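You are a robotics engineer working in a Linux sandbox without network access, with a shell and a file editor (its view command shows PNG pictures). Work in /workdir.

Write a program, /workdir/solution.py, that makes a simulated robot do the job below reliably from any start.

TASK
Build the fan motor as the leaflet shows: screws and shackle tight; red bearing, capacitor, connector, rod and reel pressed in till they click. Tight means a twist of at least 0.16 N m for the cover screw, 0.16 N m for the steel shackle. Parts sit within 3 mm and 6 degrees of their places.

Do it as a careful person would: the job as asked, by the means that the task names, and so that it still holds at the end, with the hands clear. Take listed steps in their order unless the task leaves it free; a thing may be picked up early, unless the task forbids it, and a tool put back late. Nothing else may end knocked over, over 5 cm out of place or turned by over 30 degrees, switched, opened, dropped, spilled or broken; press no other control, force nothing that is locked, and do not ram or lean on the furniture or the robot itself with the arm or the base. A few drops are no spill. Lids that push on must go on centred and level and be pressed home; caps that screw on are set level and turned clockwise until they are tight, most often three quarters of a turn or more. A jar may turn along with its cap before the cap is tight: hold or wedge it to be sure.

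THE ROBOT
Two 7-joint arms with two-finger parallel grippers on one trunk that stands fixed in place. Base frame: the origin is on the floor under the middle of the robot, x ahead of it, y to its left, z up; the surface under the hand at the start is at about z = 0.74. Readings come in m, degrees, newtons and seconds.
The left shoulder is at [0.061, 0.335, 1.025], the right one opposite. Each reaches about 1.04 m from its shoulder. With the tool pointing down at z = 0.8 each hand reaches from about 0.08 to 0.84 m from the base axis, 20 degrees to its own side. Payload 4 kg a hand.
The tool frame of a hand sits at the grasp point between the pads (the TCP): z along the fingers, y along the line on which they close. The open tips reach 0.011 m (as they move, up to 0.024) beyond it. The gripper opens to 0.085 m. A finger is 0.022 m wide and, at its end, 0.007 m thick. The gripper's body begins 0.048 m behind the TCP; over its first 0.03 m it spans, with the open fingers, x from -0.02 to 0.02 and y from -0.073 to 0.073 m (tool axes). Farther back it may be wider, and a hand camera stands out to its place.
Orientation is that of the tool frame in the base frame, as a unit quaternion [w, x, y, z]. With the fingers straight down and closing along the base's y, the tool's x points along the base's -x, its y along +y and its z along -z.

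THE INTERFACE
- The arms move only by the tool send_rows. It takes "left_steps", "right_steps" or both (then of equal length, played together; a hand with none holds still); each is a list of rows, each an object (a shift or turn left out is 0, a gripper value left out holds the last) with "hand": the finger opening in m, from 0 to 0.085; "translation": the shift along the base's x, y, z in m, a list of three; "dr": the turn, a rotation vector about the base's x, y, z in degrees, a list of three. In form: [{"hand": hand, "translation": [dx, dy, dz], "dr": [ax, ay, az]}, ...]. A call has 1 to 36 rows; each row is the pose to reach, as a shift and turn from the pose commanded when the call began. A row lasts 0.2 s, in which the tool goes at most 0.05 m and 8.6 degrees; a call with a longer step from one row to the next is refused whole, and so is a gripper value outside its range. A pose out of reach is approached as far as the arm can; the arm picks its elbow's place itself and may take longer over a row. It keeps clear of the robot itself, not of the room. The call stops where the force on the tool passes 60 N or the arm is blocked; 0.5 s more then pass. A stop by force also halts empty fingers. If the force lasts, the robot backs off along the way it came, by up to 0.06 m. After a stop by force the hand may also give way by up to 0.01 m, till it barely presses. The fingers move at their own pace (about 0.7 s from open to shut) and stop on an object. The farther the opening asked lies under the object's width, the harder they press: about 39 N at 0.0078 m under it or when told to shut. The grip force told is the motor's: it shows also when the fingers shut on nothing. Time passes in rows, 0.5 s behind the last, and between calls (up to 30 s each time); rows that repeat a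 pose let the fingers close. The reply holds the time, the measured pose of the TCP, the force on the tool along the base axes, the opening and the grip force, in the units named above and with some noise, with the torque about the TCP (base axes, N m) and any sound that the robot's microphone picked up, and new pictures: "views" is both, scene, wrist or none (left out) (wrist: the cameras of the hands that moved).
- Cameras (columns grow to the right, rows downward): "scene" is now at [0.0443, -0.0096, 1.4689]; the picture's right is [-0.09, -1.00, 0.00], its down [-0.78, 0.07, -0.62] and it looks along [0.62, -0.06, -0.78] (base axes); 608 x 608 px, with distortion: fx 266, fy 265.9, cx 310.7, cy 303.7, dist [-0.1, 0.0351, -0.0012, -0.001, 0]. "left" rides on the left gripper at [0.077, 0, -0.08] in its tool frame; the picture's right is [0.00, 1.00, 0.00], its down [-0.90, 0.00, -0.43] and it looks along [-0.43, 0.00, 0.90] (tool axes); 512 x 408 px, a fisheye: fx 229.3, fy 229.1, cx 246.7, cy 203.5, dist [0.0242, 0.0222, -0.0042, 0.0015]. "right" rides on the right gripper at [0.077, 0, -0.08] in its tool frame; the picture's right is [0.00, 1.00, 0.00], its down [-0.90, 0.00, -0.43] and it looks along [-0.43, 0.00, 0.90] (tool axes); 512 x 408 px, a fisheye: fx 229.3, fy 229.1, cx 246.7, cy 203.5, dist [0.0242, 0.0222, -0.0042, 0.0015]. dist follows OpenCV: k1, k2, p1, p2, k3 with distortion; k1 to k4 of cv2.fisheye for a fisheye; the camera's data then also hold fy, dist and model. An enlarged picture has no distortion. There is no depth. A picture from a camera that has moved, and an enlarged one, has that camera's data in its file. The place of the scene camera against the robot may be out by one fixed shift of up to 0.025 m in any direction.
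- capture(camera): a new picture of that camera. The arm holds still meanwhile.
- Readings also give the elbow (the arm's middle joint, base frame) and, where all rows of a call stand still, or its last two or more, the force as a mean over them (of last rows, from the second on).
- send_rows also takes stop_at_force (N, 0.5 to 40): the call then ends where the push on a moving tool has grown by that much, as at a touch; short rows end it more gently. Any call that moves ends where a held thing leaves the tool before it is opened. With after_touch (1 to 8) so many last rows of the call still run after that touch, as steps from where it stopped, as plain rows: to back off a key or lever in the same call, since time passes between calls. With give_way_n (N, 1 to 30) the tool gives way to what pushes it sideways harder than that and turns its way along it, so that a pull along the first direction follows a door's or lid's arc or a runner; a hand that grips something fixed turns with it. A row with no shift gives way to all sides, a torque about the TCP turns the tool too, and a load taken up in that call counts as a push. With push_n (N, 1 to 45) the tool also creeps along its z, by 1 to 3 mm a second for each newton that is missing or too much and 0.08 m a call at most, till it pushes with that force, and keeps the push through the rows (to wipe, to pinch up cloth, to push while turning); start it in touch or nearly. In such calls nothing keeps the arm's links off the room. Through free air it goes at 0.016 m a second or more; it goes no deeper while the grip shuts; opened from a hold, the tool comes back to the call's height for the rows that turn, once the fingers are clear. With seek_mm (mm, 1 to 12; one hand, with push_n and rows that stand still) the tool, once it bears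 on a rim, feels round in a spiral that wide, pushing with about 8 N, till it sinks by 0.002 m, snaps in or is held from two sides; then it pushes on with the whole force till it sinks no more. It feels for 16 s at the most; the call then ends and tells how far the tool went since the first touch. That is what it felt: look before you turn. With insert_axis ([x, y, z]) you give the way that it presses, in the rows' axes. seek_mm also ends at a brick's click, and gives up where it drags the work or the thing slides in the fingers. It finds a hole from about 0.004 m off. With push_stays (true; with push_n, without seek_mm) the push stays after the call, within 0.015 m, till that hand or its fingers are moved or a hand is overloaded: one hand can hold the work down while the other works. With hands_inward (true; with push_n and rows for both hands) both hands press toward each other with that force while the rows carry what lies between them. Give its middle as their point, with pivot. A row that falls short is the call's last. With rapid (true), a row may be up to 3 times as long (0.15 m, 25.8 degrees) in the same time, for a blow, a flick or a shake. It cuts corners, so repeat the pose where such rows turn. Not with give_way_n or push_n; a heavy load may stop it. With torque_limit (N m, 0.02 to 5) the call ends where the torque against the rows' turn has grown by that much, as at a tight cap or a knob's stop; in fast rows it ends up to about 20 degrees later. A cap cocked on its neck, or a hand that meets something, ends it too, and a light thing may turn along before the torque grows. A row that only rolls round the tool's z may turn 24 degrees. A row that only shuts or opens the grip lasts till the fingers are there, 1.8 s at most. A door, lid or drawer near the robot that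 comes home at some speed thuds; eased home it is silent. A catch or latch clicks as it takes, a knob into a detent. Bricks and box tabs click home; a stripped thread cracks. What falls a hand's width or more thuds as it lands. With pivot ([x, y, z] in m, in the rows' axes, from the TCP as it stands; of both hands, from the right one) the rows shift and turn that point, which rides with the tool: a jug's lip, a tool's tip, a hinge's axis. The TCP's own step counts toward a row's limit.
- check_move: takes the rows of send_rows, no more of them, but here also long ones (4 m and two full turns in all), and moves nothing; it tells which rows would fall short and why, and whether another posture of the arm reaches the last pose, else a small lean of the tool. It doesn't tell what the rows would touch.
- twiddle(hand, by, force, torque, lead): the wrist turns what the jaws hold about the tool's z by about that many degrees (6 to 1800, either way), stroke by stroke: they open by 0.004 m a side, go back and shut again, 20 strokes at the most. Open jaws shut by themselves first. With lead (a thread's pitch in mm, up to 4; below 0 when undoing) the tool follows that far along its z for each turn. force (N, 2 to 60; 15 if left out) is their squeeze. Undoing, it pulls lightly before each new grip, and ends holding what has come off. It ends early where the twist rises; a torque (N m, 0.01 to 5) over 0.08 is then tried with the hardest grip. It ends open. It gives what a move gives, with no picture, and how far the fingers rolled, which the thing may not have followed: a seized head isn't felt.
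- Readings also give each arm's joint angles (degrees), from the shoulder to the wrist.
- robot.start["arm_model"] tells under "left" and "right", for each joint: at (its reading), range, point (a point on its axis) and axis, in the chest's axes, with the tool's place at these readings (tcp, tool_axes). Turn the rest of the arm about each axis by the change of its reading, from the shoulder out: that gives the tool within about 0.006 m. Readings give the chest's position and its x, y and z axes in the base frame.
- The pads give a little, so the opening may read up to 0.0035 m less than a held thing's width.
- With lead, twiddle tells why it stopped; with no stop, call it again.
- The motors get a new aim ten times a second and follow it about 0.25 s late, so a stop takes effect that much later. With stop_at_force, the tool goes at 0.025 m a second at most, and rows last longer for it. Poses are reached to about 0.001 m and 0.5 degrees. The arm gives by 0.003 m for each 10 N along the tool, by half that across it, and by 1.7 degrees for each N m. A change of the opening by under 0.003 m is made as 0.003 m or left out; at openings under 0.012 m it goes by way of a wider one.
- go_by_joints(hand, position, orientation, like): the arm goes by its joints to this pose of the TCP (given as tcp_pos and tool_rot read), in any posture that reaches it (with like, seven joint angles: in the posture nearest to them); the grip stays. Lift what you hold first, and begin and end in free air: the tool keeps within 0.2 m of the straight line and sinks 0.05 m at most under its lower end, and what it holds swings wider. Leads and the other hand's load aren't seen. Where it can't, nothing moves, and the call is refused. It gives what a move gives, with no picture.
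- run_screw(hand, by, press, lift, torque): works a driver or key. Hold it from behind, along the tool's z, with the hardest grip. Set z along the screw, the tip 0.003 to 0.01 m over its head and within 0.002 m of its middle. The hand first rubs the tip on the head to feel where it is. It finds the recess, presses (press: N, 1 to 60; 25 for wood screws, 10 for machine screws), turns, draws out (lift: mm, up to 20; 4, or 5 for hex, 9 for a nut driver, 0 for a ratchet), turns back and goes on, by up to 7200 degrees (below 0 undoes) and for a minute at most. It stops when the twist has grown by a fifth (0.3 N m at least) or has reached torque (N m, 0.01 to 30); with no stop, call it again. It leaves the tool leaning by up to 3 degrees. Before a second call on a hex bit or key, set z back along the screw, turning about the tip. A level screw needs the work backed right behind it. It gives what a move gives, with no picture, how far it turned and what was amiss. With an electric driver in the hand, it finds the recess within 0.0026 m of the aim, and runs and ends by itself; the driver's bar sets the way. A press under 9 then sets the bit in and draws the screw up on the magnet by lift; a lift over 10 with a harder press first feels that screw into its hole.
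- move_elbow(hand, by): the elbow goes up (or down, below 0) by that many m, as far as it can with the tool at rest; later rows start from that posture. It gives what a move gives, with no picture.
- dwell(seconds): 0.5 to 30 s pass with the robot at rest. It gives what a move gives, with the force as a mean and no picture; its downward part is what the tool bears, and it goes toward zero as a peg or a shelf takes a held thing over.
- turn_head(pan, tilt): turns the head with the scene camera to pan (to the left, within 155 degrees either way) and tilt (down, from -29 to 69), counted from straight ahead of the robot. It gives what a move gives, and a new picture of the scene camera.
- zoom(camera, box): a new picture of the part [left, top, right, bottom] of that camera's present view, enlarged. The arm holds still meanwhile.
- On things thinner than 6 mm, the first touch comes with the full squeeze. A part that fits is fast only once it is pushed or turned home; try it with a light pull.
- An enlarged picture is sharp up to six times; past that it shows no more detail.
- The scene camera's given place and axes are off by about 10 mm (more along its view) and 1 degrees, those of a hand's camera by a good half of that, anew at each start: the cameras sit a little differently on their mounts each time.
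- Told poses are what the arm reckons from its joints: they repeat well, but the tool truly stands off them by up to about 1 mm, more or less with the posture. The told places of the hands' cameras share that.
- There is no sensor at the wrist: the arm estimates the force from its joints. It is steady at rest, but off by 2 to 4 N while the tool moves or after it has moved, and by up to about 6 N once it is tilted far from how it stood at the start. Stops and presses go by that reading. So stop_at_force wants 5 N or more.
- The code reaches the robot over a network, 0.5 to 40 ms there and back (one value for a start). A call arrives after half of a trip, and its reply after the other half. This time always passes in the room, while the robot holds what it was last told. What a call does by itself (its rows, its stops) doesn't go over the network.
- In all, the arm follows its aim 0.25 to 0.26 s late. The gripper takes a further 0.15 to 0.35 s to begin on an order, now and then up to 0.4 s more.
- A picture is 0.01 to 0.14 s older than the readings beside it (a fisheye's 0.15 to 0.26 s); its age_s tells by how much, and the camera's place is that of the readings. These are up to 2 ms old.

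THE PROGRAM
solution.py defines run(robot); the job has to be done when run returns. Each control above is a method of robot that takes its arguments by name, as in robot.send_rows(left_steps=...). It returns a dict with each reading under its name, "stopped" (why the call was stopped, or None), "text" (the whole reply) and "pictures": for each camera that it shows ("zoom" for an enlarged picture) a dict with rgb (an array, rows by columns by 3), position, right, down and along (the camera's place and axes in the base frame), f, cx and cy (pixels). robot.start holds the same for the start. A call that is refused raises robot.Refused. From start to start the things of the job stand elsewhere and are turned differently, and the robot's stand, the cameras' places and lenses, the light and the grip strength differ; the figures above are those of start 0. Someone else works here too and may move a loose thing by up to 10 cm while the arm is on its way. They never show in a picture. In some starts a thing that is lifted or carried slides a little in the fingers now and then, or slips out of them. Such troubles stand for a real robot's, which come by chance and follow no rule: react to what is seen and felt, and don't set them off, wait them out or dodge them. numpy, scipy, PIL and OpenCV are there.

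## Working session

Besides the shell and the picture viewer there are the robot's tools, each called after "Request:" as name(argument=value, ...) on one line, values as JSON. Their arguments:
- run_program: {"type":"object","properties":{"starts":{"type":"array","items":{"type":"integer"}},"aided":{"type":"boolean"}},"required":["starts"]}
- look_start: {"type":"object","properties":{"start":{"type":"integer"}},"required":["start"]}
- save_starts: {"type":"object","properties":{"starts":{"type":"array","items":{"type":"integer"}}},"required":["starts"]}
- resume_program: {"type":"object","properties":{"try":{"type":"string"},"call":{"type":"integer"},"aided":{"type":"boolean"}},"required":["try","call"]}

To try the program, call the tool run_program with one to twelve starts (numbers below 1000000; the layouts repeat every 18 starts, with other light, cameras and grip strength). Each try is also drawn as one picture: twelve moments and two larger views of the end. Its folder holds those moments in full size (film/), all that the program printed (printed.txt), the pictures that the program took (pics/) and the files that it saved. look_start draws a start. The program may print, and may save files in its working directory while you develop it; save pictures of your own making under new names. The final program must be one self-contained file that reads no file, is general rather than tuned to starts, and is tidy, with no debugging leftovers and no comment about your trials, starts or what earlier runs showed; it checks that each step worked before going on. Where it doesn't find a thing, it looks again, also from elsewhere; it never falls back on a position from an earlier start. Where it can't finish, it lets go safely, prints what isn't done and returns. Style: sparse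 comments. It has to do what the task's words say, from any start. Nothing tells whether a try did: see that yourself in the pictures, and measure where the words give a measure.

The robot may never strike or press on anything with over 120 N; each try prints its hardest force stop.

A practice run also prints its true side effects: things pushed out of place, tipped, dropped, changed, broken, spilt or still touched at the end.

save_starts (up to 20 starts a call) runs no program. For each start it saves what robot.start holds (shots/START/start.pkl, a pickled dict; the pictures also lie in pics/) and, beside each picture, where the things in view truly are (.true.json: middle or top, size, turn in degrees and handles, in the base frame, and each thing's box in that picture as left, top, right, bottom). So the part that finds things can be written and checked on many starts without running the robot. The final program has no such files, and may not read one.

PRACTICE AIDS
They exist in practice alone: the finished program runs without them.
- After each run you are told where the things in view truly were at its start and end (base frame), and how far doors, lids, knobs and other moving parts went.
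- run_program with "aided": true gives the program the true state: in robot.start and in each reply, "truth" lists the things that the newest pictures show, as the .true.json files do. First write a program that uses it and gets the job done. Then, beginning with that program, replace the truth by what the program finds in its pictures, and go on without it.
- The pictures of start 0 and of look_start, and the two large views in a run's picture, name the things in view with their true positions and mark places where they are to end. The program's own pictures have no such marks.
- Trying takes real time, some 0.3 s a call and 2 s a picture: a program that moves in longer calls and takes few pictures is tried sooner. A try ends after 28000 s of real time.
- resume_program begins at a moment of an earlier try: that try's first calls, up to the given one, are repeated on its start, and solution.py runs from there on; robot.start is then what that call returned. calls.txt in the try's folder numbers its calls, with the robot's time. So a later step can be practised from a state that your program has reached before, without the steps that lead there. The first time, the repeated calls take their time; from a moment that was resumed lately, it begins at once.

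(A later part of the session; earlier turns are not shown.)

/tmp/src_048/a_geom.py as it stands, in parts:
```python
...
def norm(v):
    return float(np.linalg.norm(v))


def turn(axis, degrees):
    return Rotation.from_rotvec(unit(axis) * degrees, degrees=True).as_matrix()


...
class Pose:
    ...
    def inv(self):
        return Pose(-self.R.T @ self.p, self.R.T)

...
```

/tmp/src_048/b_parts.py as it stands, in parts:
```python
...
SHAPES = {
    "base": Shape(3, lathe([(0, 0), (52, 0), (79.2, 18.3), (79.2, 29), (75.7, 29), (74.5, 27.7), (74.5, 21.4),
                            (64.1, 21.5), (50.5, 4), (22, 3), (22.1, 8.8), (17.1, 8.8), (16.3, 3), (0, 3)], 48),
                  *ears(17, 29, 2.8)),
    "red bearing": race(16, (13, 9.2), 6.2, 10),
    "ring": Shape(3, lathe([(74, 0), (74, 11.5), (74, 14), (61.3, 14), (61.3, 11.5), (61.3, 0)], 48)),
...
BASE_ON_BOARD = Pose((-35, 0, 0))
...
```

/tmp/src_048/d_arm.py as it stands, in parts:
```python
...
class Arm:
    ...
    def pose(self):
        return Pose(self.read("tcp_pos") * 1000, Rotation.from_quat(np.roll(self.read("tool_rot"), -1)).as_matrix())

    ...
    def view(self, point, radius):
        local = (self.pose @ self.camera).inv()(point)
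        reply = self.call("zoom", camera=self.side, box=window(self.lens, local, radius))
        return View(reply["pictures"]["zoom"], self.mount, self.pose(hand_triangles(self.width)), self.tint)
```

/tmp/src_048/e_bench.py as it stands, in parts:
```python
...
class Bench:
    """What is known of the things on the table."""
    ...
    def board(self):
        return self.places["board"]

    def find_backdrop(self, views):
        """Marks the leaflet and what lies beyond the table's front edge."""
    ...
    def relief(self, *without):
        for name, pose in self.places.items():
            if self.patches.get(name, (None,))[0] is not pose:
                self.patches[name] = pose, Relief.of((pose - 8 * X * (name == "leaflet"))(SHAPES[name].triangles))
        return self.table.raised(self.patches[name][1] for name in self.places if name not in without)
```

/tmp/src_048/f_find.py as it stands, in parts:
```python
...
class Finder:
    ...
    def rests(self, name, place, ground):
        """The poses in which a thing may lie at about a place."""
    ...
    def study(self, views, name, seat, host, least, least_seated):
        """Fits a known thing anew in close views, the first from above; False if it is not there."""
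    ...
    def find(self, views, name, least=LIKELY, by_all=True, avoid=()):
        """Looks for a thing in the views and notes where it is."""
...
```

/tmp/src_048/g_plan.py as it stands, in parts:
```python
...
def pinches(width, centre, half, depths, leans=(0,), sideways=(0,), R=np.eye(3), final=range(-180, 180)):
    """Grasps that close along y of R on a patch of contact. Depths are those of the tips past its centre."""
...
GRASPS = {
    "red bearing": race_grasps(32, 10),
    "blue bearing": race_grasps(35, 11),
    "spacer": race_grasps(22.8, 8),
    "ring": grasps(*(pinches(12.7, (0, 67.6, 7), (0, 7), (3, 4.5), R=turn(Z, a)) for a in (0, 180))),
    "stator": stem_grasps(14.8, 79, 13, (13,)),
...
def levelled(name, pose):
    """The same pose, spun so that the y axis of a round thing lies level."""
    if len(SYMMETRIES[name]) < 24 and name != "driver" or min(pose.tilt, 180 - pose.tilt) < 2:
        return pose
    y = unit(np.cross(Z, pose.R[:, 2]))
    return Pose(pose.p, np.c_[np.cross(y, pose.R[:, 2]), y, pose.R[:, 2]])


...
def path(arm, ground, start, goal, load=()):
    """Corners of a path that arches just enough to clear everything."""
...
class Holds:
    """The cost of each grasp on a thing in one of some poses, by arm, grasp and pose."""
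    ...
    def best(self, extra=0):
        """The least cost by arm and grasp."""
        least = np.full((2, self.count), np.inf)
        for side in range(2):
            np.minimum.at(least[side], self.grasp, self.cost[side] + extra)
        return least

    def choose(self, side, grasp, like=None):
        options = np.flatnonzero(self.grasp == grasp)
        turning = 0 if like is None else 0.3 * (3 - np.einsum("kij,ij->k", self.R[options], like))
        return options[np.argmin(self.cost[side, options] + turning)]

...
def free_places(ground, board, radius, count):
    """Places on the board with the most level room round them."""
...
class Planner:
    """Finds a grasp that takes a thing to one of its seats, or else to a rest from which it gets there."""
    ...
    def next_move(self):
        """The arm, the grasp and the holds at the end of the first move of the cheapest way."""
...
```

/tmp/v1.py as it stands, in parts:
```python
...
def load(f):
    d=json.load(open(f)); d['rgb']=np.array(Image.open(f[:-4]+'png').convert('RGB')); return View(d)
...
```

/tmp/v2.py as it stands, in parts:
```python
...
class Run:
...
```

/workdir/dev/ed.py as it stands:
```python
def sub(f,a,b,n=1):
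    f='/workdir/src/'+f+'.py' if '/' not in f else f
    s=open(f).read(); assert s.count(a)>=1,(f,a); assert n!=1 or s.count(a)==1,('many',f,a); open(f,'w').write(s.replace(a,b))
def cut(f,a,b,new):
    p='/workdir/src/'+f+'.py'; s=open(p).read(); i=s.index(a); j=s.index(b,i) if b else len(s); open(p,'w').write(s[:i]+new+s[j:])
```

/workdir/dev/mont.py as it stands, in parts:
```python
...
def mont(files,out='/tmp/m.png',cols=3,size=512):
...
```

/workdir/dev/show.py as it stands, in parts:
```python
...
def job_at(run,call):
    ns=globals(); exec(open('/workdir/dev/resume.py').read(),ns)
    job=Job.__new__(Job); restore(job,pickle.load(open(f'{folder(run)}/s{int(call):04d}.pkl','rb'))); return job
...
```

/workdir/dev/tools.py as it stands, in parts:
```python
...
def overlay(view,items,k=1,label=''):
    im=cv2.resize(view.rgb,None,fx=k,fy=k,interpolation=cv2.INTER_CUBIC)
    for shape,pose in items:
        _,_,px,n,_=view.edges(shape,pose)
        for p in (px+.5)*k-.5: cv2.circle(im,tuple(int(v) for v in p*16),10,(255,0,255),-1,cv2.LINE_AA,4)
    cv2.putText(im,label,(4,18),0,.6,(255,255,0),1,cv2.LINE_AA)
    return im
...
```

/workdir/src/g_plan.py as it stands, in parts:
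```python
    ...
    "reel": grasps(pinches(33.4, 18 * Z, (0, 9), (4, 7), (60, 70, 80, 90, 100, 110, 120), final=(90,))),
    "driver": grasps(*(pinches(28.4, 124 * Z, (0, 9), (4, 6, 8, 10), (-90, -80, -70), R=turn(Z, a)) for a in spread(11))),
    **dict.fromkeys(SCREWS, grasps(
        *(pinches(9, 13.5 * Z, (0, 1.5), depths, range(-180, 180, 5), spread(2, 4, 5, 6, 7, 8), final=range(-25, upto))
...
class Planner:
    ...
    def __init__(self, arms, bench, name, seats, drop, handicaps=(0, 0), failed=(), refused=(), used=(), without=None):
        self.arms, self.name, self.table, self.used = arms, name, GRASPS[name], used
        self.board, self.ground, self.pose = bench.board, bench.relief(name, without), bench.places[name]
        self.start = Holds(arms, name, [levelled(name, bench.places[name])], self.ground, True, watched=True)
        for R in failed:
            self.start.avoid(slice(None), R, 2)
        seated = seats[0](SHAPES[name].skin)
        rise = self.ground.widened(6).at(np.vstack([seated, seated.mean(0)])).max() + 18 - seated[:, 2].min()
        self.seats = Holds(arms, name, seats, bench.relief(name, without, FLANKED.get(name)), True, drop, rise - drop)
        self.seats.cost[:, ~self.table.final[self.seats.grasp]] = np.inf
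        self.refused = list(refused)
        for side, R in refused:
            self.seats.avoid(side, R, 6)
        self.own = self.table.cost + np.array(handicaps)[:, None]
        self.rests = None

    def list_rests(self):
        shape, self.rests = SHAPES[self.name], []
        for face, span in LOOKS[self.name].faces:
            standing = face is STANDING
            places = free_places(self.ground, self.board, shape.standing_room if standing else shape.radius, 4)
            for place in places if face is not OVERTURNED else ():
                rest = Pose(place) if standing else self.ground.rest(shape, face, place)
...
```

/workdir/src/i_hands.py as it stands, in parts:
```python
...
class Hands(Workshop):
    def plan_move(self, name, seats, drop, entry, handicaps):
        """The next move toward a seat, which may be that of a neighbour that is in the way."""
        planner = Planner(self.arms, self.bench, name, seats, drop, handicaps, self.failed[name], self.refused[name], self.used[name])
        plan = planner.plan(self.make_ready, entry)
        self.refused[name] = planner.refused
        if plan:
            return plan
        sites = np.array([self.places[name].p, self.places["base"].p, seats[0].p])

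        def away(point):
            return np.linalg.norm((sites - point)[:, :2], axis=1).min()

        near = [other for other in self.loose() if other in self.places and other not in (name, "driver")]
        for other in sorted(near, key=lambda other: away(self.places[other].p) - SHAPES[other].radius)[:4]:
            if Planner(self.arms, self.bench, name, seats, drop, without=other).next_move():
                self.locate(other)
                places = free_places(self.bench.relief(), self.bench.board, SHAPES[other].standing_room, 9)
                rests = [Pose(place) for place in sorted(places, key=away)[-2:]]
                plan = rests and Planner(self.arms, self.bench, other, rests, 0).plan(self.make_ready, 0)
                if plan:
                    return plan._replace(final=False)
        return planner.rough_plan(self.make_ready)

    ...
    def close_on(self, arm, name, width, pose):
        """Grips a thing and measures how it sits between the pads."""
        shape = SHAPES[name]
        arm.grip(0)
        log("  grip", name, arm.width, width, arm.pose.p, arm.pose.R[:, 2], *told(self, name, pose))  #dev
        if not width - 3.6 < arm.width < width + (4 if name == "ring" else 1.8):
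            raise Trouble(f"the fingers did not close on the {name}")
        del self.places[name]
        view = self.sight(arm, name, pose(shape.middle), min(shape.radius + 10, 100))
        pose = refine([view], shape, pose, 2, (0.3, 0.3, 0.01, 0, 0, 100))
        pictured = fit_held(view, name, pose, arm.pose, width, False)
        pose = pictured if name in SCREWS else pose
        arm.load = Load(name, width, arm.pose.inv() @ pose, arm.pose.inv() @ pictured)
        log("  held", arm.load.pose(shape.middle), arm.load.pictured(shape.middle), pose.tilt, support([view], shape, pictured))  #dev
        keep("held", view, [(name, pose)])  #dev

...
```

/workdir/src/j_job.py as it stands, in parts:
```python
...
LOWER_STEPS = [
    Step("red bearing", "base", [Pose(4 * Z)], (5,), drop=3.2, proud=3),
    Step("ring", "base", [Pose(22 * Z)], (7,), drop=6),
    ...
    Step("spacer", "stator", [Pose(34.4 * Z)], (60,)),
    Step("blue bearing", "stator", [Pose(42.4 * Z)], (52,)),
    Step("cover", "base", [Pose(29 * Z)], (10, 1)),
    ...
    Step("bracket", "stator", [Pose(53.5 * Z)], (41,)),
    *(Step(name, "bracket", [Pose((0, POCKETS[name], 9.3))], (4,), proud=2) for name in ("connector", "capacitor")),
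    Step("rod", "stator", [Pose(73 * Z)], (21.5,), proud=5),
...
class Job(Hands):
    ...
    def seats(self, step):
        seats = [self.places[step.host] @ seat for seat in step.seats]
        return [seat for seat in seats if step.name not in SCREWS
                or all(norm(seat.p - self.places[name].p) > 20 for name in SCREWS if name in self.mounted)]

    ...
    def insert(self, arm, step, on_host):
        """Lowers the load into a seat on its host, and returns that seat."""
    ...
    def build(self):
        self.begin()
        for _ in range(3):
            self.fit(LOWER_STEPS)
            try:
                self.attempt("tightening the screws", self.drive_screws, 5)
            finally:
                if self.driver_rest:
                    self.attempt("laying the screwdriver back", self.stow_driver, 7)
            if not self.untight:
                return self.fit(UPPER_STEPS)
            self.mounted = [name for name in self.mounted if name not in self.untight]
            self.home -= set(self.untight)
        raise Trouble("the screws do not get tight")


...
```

View /tmp/m.png

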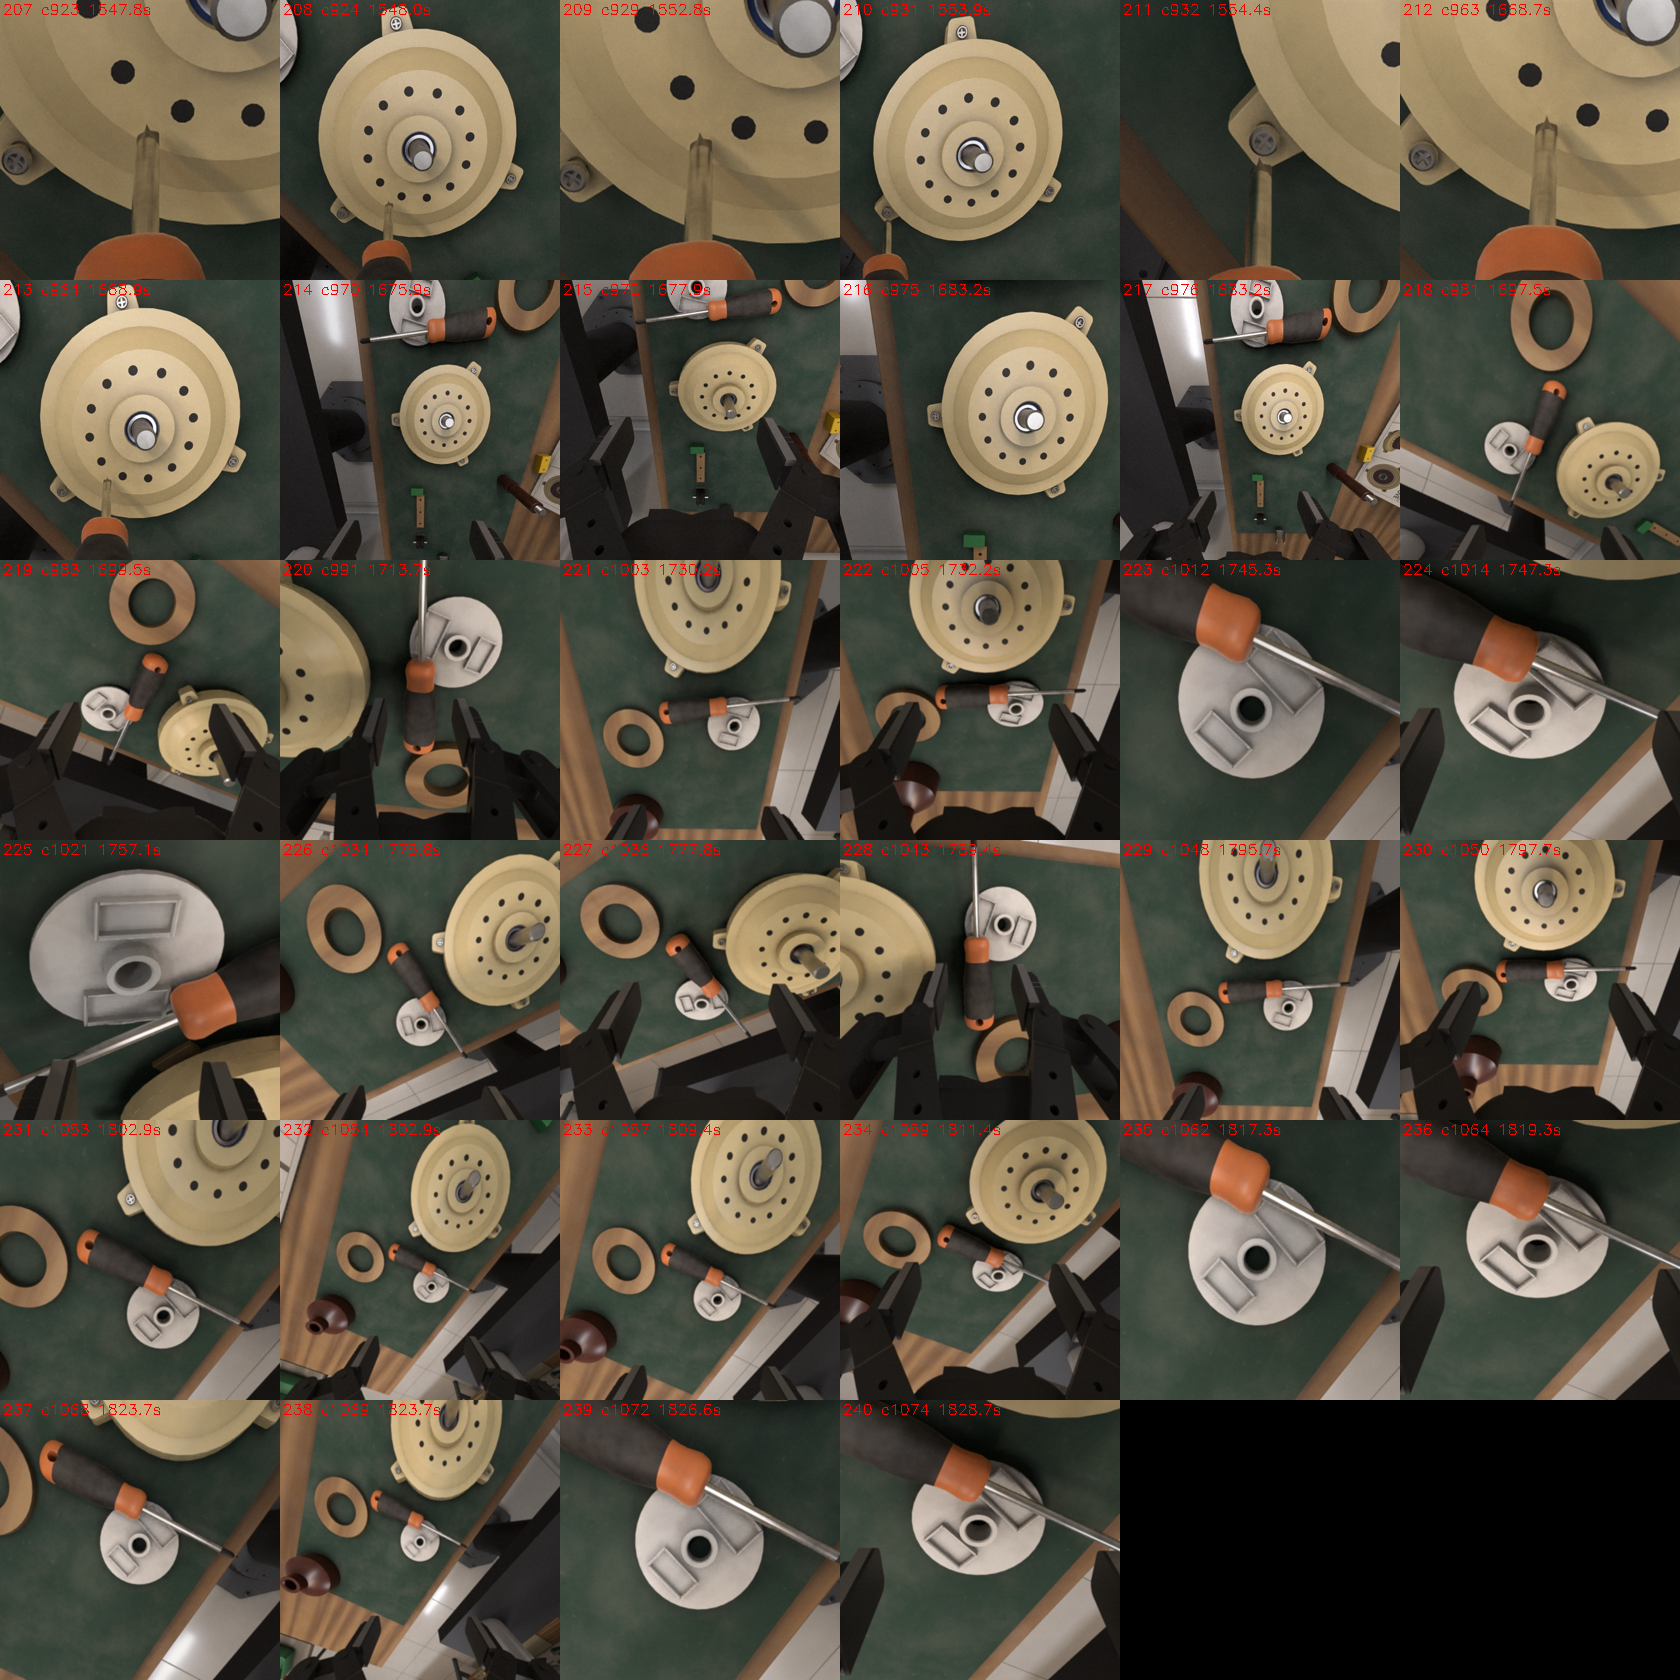

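```bash
cd /workdir; awk '$1>=983 && $1<=1066 {printf "%s:%s ", $1, substr($4,1,5)}' runs/048_start146/calls.txt; echo; awk '$1>=1440 && $1<=1544 {printf "%s:%s ", $1, substr($4,1,5)}' runs/048_start146/calls.txt; echo; sed -n 140,252p src/d_arm.py | grep -v "#dev" | sed -n '/def route/,/def move/p'; cat > /tmp/v8.py <<'E'
import sys; sys.path.insert(0,'/tmp')
from v2 import *
G=Finder.study.__globals__
G['log']=lambda *a: print('   ',*a); G['keep']=lambda *a,**k: None
R=Run('048_start146',Pose((434,60,752)))
bench=Bench(R.base@BASE_ON_BOARD.inv()); bench.places['base']=b=R.base; bench.places['leaflet']=bench.board@Pose((240,0,-12))
sv=[R.view(i,'l' if i<23 else 'r') for i in range(13,33)]
bench.find_backdrop(sv); F=Finder(bench)
for n in ('canopy','bracket','rod','driver','capacitor','connector','reel','shackle'): print(n,round(F.find(sv,n),2),bench.places.get(n,Pose()).p.round())
rest=levelled('driver',bench.places['driver'])
for n,z in (('red bearing',4),('ring',22),('stator',5.5),('spacer',39.9),('blue bearing',47.9),('cover',29)): bench.places[n]=b@Pose(z*Z)
S=SHAPES['driver']
print('find',F.find([R.view(216,'r'),R.view(217,'r')],'driver'));c=bench.places['driver'];print(c(S.middle),c.R[:,2])
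poses=[]
for i in (218,221,226,229,233):
    print(i,'study',F.study([R.view(i,'l'),R.view(i+1,'l')],'driver',None,None,0.36,0.36));c=bench.places['driver'];print(c(S.middle),c.R[:,2],c(124*Z)); poses.append(c)
pickle.dump(({k:(v.p,v.R) for k,v in bench.places.items()},[(q.p,q.R) for q in poses+[rest]]),open('/tmp/b146.pkl','wb'))
mont([overlay(R.view(i,'l'),[(S,poses[k])],1) for i,k in ((218,0),(219,0),(220,0),(221,1),(222,1),(228,2))],cols=3,size=450)
E
time python3 /tmp/v8.py
```

```text
983:zoom 984:check 985:check 986:send_ 987:send_ 988:move_ 989:send_ 990:move_ 991:zoom 992:send_ 993:send_ 994:send_ 995:send_ 996:send_ 997:send_ 998:send_ 999:check 1000:send_ 1001:send_ 1002:send_ 1003:zoom 1004:send_ 1005:zoom 1006:send_ 1007:send_ 1008:check 1009:check 1010:send_ 1011:send_ 1012:zoom 1013:send_ 1014:zoom 1015:check 1016:check 1017:send_ 1018:send_ 1019:send_ 1020:send_ 1021:zoom 1022:send_ 1023:send_ 1024:send_ 1025:send_ 1026:send_ 1027:send_ 1028:send_ 1029:send_ 1030:check 1031:send_ 1032:send_ 1033:send_ 1034:zoom 1035:send_ 1036:zoom 1037:check 1038:check 1039:send_ 1040:send_ 1041:send_ 1042:move_ 1043:zoom 1044:send_ 1045:check 1046:send_ 1047:send_ 1048:zoom 1049:send_ 1050:zoom 1051:check 1052:send_ 1053:zoom 1054:zoom 1055:check 1056:send_ 1057:zoom 1058:send_ 1059:zoom 1060:check 1061:send_ 1062:zoom 1063:send_ 1064:zoom 1065:check 1066:send_ 
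1440:zoom 1441:send_ 1442:zoom 1443:check 1444:send_ 1445:zoom 1446:send_ 1447:zoom 1448:send_ 1449:check 1450:check 1451:check 1452:check 1453:send_ 1454:zoom 1455:send_ 1456:zoom 1457:send_ 1458:check 1459:send_ 1460:zoom 1461:send_ 1462:zoom 1463:check 1464:send_ 1465:zoom 1466:send_ 1467:zoom 1468:check 1469:check 1470:send_ 1471:send_ 1472:zoom 1473:send_ 1474:send_ 1475:send_ 1476:send_ 1477:send_ 1478:send_ 1479:send_ 1480:zoom 1481:send_ 1482:send_ 1483:zoom 1484:send_ 1485:send_ 1486:send_ 1487:send_ 1488:send_ 1489:send_ 1490:send_ 1491:check 1492:send_ 1493:zoom 1494:send_ 1495:zoom 1496:check 1497:send_ 1498:zoom 1499:send_ 1500:zoom 1501:send_ 1502:check 1503:check 1504:check 1505:check 1506:send_ 1507:zoom 1508:send_ 1509:zoom 1510:send_ 1511:check 1512:send_ 1513:zoom 1514:send_ 1515:zoom 1516:check 1517:send_ 1518:zoom 1519:send_ 1520:zoom 1521:check 1522:check 1523:send_ 1524:send_ 1525:zoom 1526:send_ 1527:send_ 1528:send_ 1529:send_ 1530:send_ 1531:send_ 1532:send_ 1533:zoom 1534:send_ 1535:send_ 1536:zoom 1537:send_ 1538:send_ 1539:send_ 1540:send_ 1541:send_ 1542:send_ 1543:send_ 1544:send_ 
    def route(self, goals, step=45, swivel=7.5, start=None):
        """Poses through the goals, turning the way round that the wrist allows."""
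        poses, at = [], start or self.aim
        roll = self.posture(at.R, at.p).roll
        if start is None:
            roll = self.roll + wrap(roll - self.roll)
        for goal in goals:
            by = wrap(tool_yaw(goal.R) - tool_yaw(at.R))
            roll += wrap(np.diff([self.posture(q.R, q.p).roll for q in between(at, goal, by, 8)])).sum()
            if abs(roll) > 180 and abs(by) > 25 or abs(roll) > 215:
                by, roll = by + wrap(roll) - roll, wrap(roll)
            samples = between(at, goal, by, 12)
            turning = 12 * max(norm(rotvec(b.R @ a.R.T)) for a, b in zip(samples, samples[1:]))
            poses += between(at, goal, by, int(np.ceil(max(norm(goal.p - at.p) / step, turning / swivel, 1))))[1:]
            at = goal
        return poses

    def rows(self, poses, width=None):
        hand = {} if width is None else {"hand": float(np.clip(width, 0, 85)) / 1000}
        return {self.side + "_steps": [{"translation": ((q.p - self.aim.p) / 1000).tolist(),
                                        "dr": rotvec(q.R @ self.aim.R.T).tolist(), **hand} for q in poses]}

    def reaches(self, goals):
        try:
            return "every row is in reach" in self.call("check_move", **self.rows(self.route(goals, 400, 50)))["text"]
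        except Trouble:
            return False

    def send(self, poses, width=None, **options):
        reply = self.call("send_rows", **self.rows(poses, width), **options)
        astray = norm(self.pose.p - poses[-1].p) > 15 or norm(rotvec(self.pose.R @ poses[-1].R.T)) > 6
        self.aim = self.pose if reply["stopped"] or astray else poses[-1]
        if "push_n" in options:
            self.aim = self.pose - GIVE * max(self.read("wrist_force")[2], 0) * Z
        return reply

    def move(self, *goals, width=None, step=45):
canopy 0.76 [571. 406. 753.]
bracket 0.96 [385. 209. 753.]
rod 0.56 [584. -64. 753.]
driver 0.49 [ 337. -317.  760.]
capacitor 0.72 [660. -25. 741.]
connector 0.42 [386. -84. 759.]
reel 0.65 [ 376. -240.  769.]
shackle 0.8 [ 394. -296.  753.]
find 0.5317833055848619
[439.65 189.61 772.51] [ 0.99  0.15 -0.08]
      likeness 0.5657573963089313 0
218 study True
[439.98 188.58 772.69] [ 0.99  0.14 -0.09] [425.49 186.52 773.95]
      likeness 0.4961237060055279 0
221 study True
[439.23 187.74 773.28] [ 0.99  0.13 -0.11] [424.75 185.84 774.91]
      likeness 0.542753341568032 0
226 study True
[442.29 185.35 774.86] [ 0.99  0.1  -0.1 ] [427.73 183.95 776.28]
      likeness 0.4975578298900753 0
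229 study True
[441.17 184.88 774.49] [ 0.99  0.1  -0.11] [426.64 183.44 776.16]
      likeness 0.5091271161636225 0
233 study True
[442.23 184.71 774.67] [ 0.99  0.1  -0.1 ] [427.68 183.29 776.2 ]
real	1m29.314s
user	2m2.099s
sys	0m1.183s
```

View /tmp/m.png

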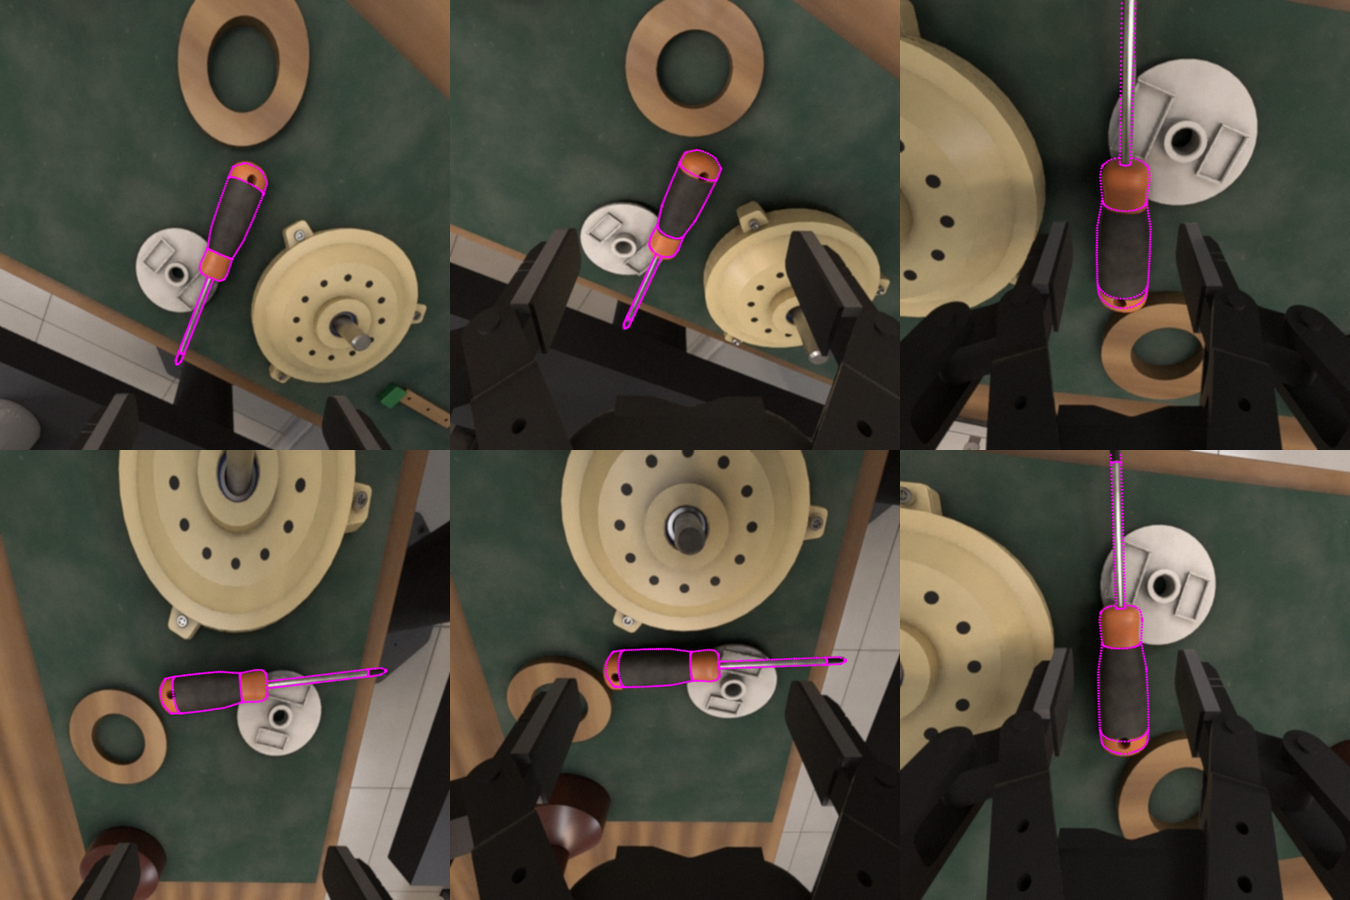

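```bash
cd /workdir; cat > /tmp/v9.py <<'E'
import sys; sys.path.insert(0,'/workdir/dev')
from show import *
ck=sorted(glob.glob('/workdir/runs/047_start128/s*.pkl'))
job=job_at('047_start128',int(ck[len(ck)//2][-8:-4]))
places,poses=pickle.load(open('/tmp/b146.pkl','rb')); poses=[Pose(*q) for q in poses]; rest=poses.pop()
job.places.clear(); job.places.update({k:Pose(*v) for k,v in places.items()})
for a in job.arms: a.aim=a.park; a.load=None
G=GRASPS['driver']; print(len(G.cost),G.cost.round(1)[:12])
for k,q in enumerate(poses):
    job.places['driver']=q
    t=time.time(); P=Planner(job.arms,job.bench,'driver',[rest],0,(0,30))
    first,last=P.start.best(),P.seats.best()
    m=P.next_move()
    print(k,'start finite',np.isfinite(first).sum(1),first.min(1).round(1),'seat finite',np.isfinite(last).sum(1),last.min(1).round(1),'move',m and (m[0],m[1],GRASPS['driver'].p[m[1]].round(),m[2] is P.seats,m[2].given[0](SHAPES['driver'].middle).round()),len(P.rests or []),'%.1fs'%(time.time()-t),flush=True)
print(free_places(job.bench.relief('driver'),job.bench.board,SHAPES['driver'].radius,4),SHAPES['driver'].radius,SHAPES['driver'].middle)
E
time python3 /tmp/v9.py
```

```text
36 [0. 0. 0. 0. 0. 0. 0. 0. 0. 0. 0. 0.]
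0 start finite [0 7] [inf 1.8] seat finite [21 16] [0.  1.4] move (np.int64(1), np.int64(4), array([-19.,   0., 127.]), True, array([ 338., -178.,  767.])) 0 0.2s
1 start finite [0 7] [inf 1.8] seat finite [21 16] [0.  1.4] move (np.int64(1), np.int64(4), array([-19.,   0., 127.]), True, array([ 338., -178.,  767.])) 0 0.1s
2 start finite [ 1 12] [2.6 1.7] seat finite [21 16] [0.  1.4] move (np.int64(0), np.int64(12), array([-19.,  -4., 124.]), True, array([ 338., -178.,  767.])) 0 0.1s
3 start finite [ 1 12] [3.6 1.8] seat finite [21 16] [0.  1.4] move (np.int64(0), np.int64(12), array([-19.,  -4., 124.]), True, array([ 338., -178.,  767.])) 0 0.1s
4 start finite [ 1 12] [2.6 1.7] seat finite [21 16] [0.  1.4] move (np.int64(0), np.int64(12), array([-19.,  -4., 124.]), True, array([ 338., -178.,  767.])) 0 0.1s
[] 138.69483956020537 [  0.     0.   138.69]
real	0m1.948s
user	0m1.833s
sys	0m0.278s
```

```bash
cd /workdir; python3 - <<'E'
import sys; sys.path.insert(0,'/workdir/dev')
from ed import *
sub('g_plan','''(-90, -80, -70), R=turn(Z, a)) for a in spread(11))),
''','''(-90, -80, -70), R=turn(Z, a)) for a in spread(11)),
                     *(pinches(33.4, z * Z, (0, 9), (4, 8), [way * lean for lean in range(50, 131, 20)],
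                               R=turn(Z, a + 90 + 90 * way), final=())
                       for z in (155, 178) for a in spread(11, 22) for way in (-1, 1))),
''')
sub('g_plan','''        self.rests = None

    def list_rests(self):
        shape, self.rests = SHAPES[self.name], []
''','''        self.rests = None
        self.options = np.isfinite(self.start.cost).sum() + np.isfinite(self.seats.cost).sum()

    def list_rests(self):
        shape, self.rests = SHAPES[self.name], []
        if self.name == "driver" and norm(self.seats.given[0].p - self.pose.p) > 30:
            self.rests.append(Holds(self.arms, self.name, self.seats.given, self.ground, True))
''')
sub('i_hands','''            if Planner(self.arms, self.bench, name, seats, drop, without=other).next_move():
''','''            freed = Planner(self.arms, self.bench, name, seats, drop, without=other)
            if freed.options > planner.options and freed.next_move():
''')
sub('i_hands','if not width - 3.6 < arm.width < width + (4 if','if not width - (4.4 if name == "driver" else 3.6) < arm.width < width + (4 if')
sub('j_job','self.drive_screws, 5)','self.drive_screws, 10)')
sub('j_job','self.stow_driver, 7)','self.stow_driver, 10)')
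E
cat >> /tmp/v9.py <<'E'
print('right arm refused')
for k,q in enumerate(poses):
    job.places['driver']=q
    t=time.time(); P=Planner(job.arms,job.bench,'driver',[rest],0,(0,30)); P.start.cost[1]=np.inf
    m=P.next_move(); first=P.start.best()
    print(k,np.isfinite(first).sum(1),m and (m[0],GRASPS['driver'].p[m[1]].round(),(P.start.R[P.start.choose(m[0],m[1])][:,2]).round(2),m[2] is P.seats),'%.1fs'%(time.time()-t),[(o,Planner(job.arms,job.bench,'driver',[rest],0,without=o).options-P.options) for o in ('bracket','connector','rod','shackle')] if k==0 else '')
job.places['driver']=rest
for h in ((0,0),(30,0),(0,30),(30,30)):
    P=Planner(job.arms,job.bench,'driver',[rest],0,h); m=P.next_move(); print(h,m[0],m[1],m[2] is P.seats)
E
python3 /tmp/v9.py
```

```text
236 [0. 0. 0. 0. 0. 0. 0. 0. 0. 0. 0. 0.]
0 start finite [33 33] [0.2 0.2] seat finite [21 16] [0.  1.4] move (np.int64(0), np.int64(150), array([-19.,   0., 178.]), False, array([ 338., -178.,  767.])) 1 0.3s
1 start finite [31 34] [0.2 0.2] seat finite [21 16] [0.  1.4] move (np.int64(0), np.int64(151), array([-15.,   0., 178.]), False, array([ 338., -178.,  767.])) 1 0.1s
2 start finite [41 41] [0.2 0.2] seat finite [21 16] [0.  1.4] move (np.int64(0), np.int64(12), array([-19.,  -4., 124.]), True, array([ 338., -178.,  767.])) 0 0.1s
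3 start finite [32 39] [0.2 0.2] seat finite [21 16] [0.  1.4] move (np.int64(0), np.int64(12), array([-19.,  -4., 124.]), True, array([ 338., -178.,  767.])) 0 0.1s
4 start finite [37 41] [0.2 0.2] seat finite [21 16] [0.  1.4] move (np.int64(0), np.int64(12), array([-19.,  -4., 124.]), True, array([ 338., -178.,  767.])) 0 0.1s
[] 138.69483956020537 [  0.     0.   138.69]
right arm refused
0 [33  0] (np.int64(0), array([-19.,   0., 178.]), array([-0.09, -0.01, -1.  ]), False) 0.1s [('bracket', np.int64(1)), ('connector', np.int64(0)), ('rod', np.int64(0)), ('shackle', np.int64(0))]
1 [31  0] (np.int64(0), array([-15.,   0., 178.]), array([-0.11, -0.01, -0.99]), False) 0.1s 
2 [41  0] (np.int64(0), array([-19.,  -4., 124.]), array([-0.11,  0.18, -0.98]), True) 0.1s 
3 [32  0] (np.int64(0), array([-19.,  -4., 124.]), array([-0.13,  0.18, -0.98]), True) 0.1s 
4 [37  0] (np.int64(0), array([-19.,  -4., 124.]), array([-0.12,  0.18, -0.98]), True) 0.1s 
(0, 0) 0 7 True
(30, 0) 1 13 True
(0, 30) 0 7 True
(30, 30) 0 7 True
```

```bash
cd /workdir; ls; ls dev src; diff -r src /tmp/src_048 | head -200
```

```text
dev
pics
runs
shots
solution.py
src
start0
dev:
__pycache__
base.py
build.py
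collect.py
devlog.py
ed.py
ghost.py
hdr.py
lint.py
m3.pkl
mock.py
mont.py
resume.py
show.py
tools.py
truth.py
x_again.py
x_cap.py
x_drop.py
x_probe.py
x_spin.py
x_split.py

src:
a_geom.py
b_parts.py
c_vision.py
d_arm.py
e_bench.py
f_find.py
g_plan.py
h_look.py
i_hands.py
j_job.py
diff -r src/g_plan.py /tmp/src_048/g_plan.py
63,66c63
<     "driver": grasps(*(pinches(28.4, 124 * Z, (0, 9), (4, 6, 8, 10), (-90, -80, -70), R=turn(Z, a)) for a in spread(11)),
<                      *(pinches(33.4, z * Z, (0, 9), (4, 8), [way * lean for lean in range(50, 131, 20)],
<                                R=turn(Z, a + 90 + 90 * way), final=())
<                        for z in (155, 178) for a in spread(11, 22) for way in (-1, 1))),
---
>     "driver": grasps(*(pinches(28.4, 124 * Z, (0, 9), (4, 6, 8, 10), (-90, -80, -70), R=turn(Z, a)) for a in spread(11))),
226d222
<         self.options = np.isfinite(self.start.cost).sum() + np.isfinite(self.seats.cost).sum()
230,231d225
<         if self.name == "driver" and norm(self.seats.given[0].p - self.pose.p) > 30:
<             self.rests.append(Holds(self.arms, self.name, self.seats.given, self.ground, True))
diff -r src/i_hands.py /tmp/src_048/i_hands.py
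80,81c80
<             freed = Planner(self.arms, self.bench, name, seats, drop, without=other)
<             if freed.options > planner.options and freed.next_move():
---
>             if Planner(self.arms, self.bench, name, seats, drop, without=other).next_move():
138c137
<         if not width - (4.4 if name == "driver" else 3.6) < arm.width < width + (4 if name == "ring" else 1.8):
---
>         if not width - 3.6 < arm.width < width + (4 if name == "ring" else 1.8):
diff -r src/j_job.py /tmp/src_048/j_job.py
484c484
<                 self.attempt("tightening the screws", self.drive_screws, 10)
---
>                 self.attempt("tightening the screws", self.drive_screws, 5)
487c487
<                     self.attempt("laying the screwdriver back", self.stow_driver, 10)
---
>                     self.attempt("laying the screwdriver back", self.stow_driver, 7)
```

```bash
cd /workdir; cat dev/x_drop.py; cat dev/build.py; cat dev/devlog.py 2>/dev/null | head -120
```

```text
_CAP=45*60
def _drop(self,name,tilt,height):
    self.locate(name)
    shape=SHAPES[name]; self.used[name+'@'].append(self.places[name])
    place=free_places(self.bench.relief(name),self.bench.board,25,1)[0] if name=='rod' else self.places[name].p
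    plan=self.plan_move(name,[Pose(place)],0,0,(0,0))
    self.pick(plan); arm=plan.arm; self.lift(arm)
    tool=plan.target@plan.grasp
    tool=tool.turned(turn(tool.R[:,1],tilt),plan.target(shape.middle))+height*Z
    self.travel(arm,tool)
    log('DROP',name,tilt,height)
    arm.grip(70); arm.call('dwell',seconds=1); self.recover(arm,False)
def _stand(self,name):
    self.locate(name)
    pose=self.places[name]
    log('NOW',name,*told(self,name))
    if pose.tilt<3 and self.used[name+'!']: return True
    place=(free_places(self.bench.relief(name),self.bench.board,SHAPES[name].standing_room,1)+[self.used[name+'@'][0].p])[0]
    plan=self.plan_move(name,[Pose(place)],0,0,(0,0))
    log("plan", plan.name, plan.arm.side, plan.final, plan.width, plan.grasp.p, (plan.start @ plan.grasp).R[:, 2], *([(plan.target @ plan.grasp).R[:, 2], plan.target.p] if plan.target else ["ROUGH"]))
    self.pick(plan); self.relay(plan)
    if plan.final: self.used[name+'!'].append(1)
    return False
def _build(self):
    self.begin()
    odd=_START%2
    self.fit(LOWER_STEPS[:6])
    for name,tilt,height in ((("rod",30,30),("canopy",40,40)) if odd else (("rod",-25,60),("canopy",15,140),("bracket",20,120))):
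        try:
            self.attempt('drop '+name,lambda:_drop(self,name,tilt,height) or True,2)
            self.attempt('stand '+name,lambda:_stand(self,name),6)
        except Trouble as t: log('GAVE UP',t)
Job.build=_build
import glob,sys,re,base64,zlib
mode=sys.argv[1] if len(sys.argv)>1 else 'dev'
parts=[open(f).read() for f in sorted(glob.glob('/workdir/src/*.py'))]
s='\n\n'.join(parts); extras=sys.argv[2:]
if mode=='final':
    s=''.join(l for l in s.splitlines(True) if not l.rstrip().endswith('#dev'))
else:
    s+='\n\n'+open('/workdir/dev/devlog.py').read()
    if mode=='resume':
        s+='\n_SAVED=%r\n'%base64.b64encode(zlib.compress(open(f'/workdir/runs/{extras[0]}/s{int(extras[1]):04d}.pkl','rb').read()))+open('/workdir/dev/resume.py').read(); extras=extras[2:]
    for extra in extras: s+='\n\n'+open(extra).read()
open('/workdir/solution.py','w').write(s); compile(s,'solution.py','exec'); print(len(s.splitlines()),'lines')
import pickle, time, traceback, os
_T0=time.time(); _STATE={'t':0,'n':0,'calls':0,'truth':[]}
np.set_printoptions(precision=1,suppress=True,linewidth=250)
_NAMES={'green connector':'connector','steel shackle':'shackle','top motor cover':'cover','rotor ring':'ring','white bracket':'bracket','cross screwdriver':'driver','yellow capacitor':'capacitor','short down rod':'rod','brown canopy':'canopy','copper stator':'stator','blue bearing':'blue bearing','cover screw':'screw','red bearing':'red bearing','brass spacer':'spacer','rubber reel':'reel'}
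def log(*a):
    with open('log.txt','a') as f: print(f"{_STATE['t']:.0f}s c{_STATE['calls']} k{_STATE['n']}",*[f'{x:.2f}' if isinstance(x,(float,np.floating)) else x for x in a],file=f)
def log_call(arm,name,arguments,reply):
    _STATE['t']=reply.get('t',_STATE['t']); _STATE['calls']+=1
    T=reply.get('truth')
    if T:
        T=T if isinstance(T,list) else T.get('things',[]); names={t['name'] for t in T}
        old=[t for t in _STATE['truth'] if t['name'] not in names or t['name']=='cover screw' and all(norm(np.array(t['centre'])-u['centre'])>.012 for u in T if u['name']==t['name'])]
        _STATE['truth']=list(T)+old[:30]
    for l in reply['text'].splitlines():
        if l.startswith('heard'): log('   ',l)
    if name=='check_move' and 'every row is in reach' not in reply['text']: log('    check',arm.side,reply['text'][:200].replace('\n',' '))
    if reply.get('stopped') and not {'stop_at_force','torque_limit','seek_mm'}&set(arguments): log('    STOP',reply['stopped'])
def told(job,name,pose=None,host=None):
    pose=pose or job.places.get(name)
    if pose is None: return ('none',)
    S=SHAPES[name]; c=pose((S.low+S.high)/2); T=[t for t in _STATE['truth'] if _NAMES.get(t['name'])==name.rstrip(' 123')]
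    out=[c,'t%.0f'%pose.tilt]
    if T:
        t=min(T,key=lambda t:norm(np.array(t['centre'])*1000-c)); out+=['err',c-np.array(t['centre'])*1000,'T t%s y%s z%.0f'%(t['tilt'],t['yaw'],t['foot_top_z'][0]*1000)]
    return out
def _plain(x):
    if isinstance(x,Pose): return ('P',x.p,x.R)
    if isinstance(x,dict): return {k:_plain(v) for k,v in x.items()}
    if isinstance(x,(list,tuple)): return [_plain(v) for v in x]
    return x
def keep(tag,view,items,**k):
    _STATE['n']+=1
    d=dict(tag=tag,jpg=cv2.imencode('.png',view.rgb)[1],camera=view.camera,f=view.f,centre=view.centre,tint=view.tint,hand=view.hand.astype(np.float32),blockers=view.blockers.astype(np.float32),items=items,**k)
    pickle.dump(_plain(d),open(f"k{_STATE['n']:03d}.pkl",'wb'))
def checkpoint(job,what):
    d=dict(places=job.places,floor=job.bench.backdrop,table=(job.bench.table.corner,),board0=job.bench.table.heights[600,850],
        job={k:v for k,v in vars(job).items() if k not in('arms','bench','finder','places','views')},state=_STATE,
        arms=[{k:(tuple(v) if k=='load' and v else {a:(np.zeros(b.shape[:2]+(0,)) if a=='rgb' else b) for a,b in v.items()} if k=='lens' else v) for k,v in vars(a).items() if k not in('robot','readings')} for a in job.arms],
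        readings={k:v for k,v in job.arms[0].readings.items() if k.startswith(('left','right'))})
    pickle.dump(_plain(d),open(f"s{_STATE['calls']:04d}.pkl",'wb')); log('==',what)
_log_call=log_call
def log_call(arm,name,arguments,reply):
    _log_call(arm,name,arguments,reply)
    if name not in('zoom','check_move','capture'):
        with open('trace.txt','a') as f: print(_STATE['calls'],name[:5],arm.side[0],arm.pose.p.round(1),(arm.pose.R[:,2]*10).round(),(arm.read('elbow')*1000).round(),arm.read('joint angles').round(),arm.read('wrist_force'),round(arm.width,1),file=f)
_START=int((os.getcwd().rsplit('start',1)+['x'])[1]) if os.getcwd().rsplit('start',1)[-1].isdigit() else -1
_CAP=globals().get('_CAP',80*60)
class _Late(BaseException): pass
_log_call2=log_call
def log_call(arm,name,arguments,reply):
    _log_call2(arm,name,arguments,reply)
    if time.time()-_T0>_CAP: raise _Late()
_run=run
def run(robot):
    log('cwd',os.getcwd(),sorted(robot.start.keys())[:3])
    try: _run(robot)
    except _Late: log('LATE'); print('LATE')
    except Exception: log(traceback.format_exc()); print(traceback.format_exc())
    log('END real',time.time()-_T0,'cpu',time.process_time()); print('END sim',_STATE['t'],'real',round(time.time()-_T0))
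```

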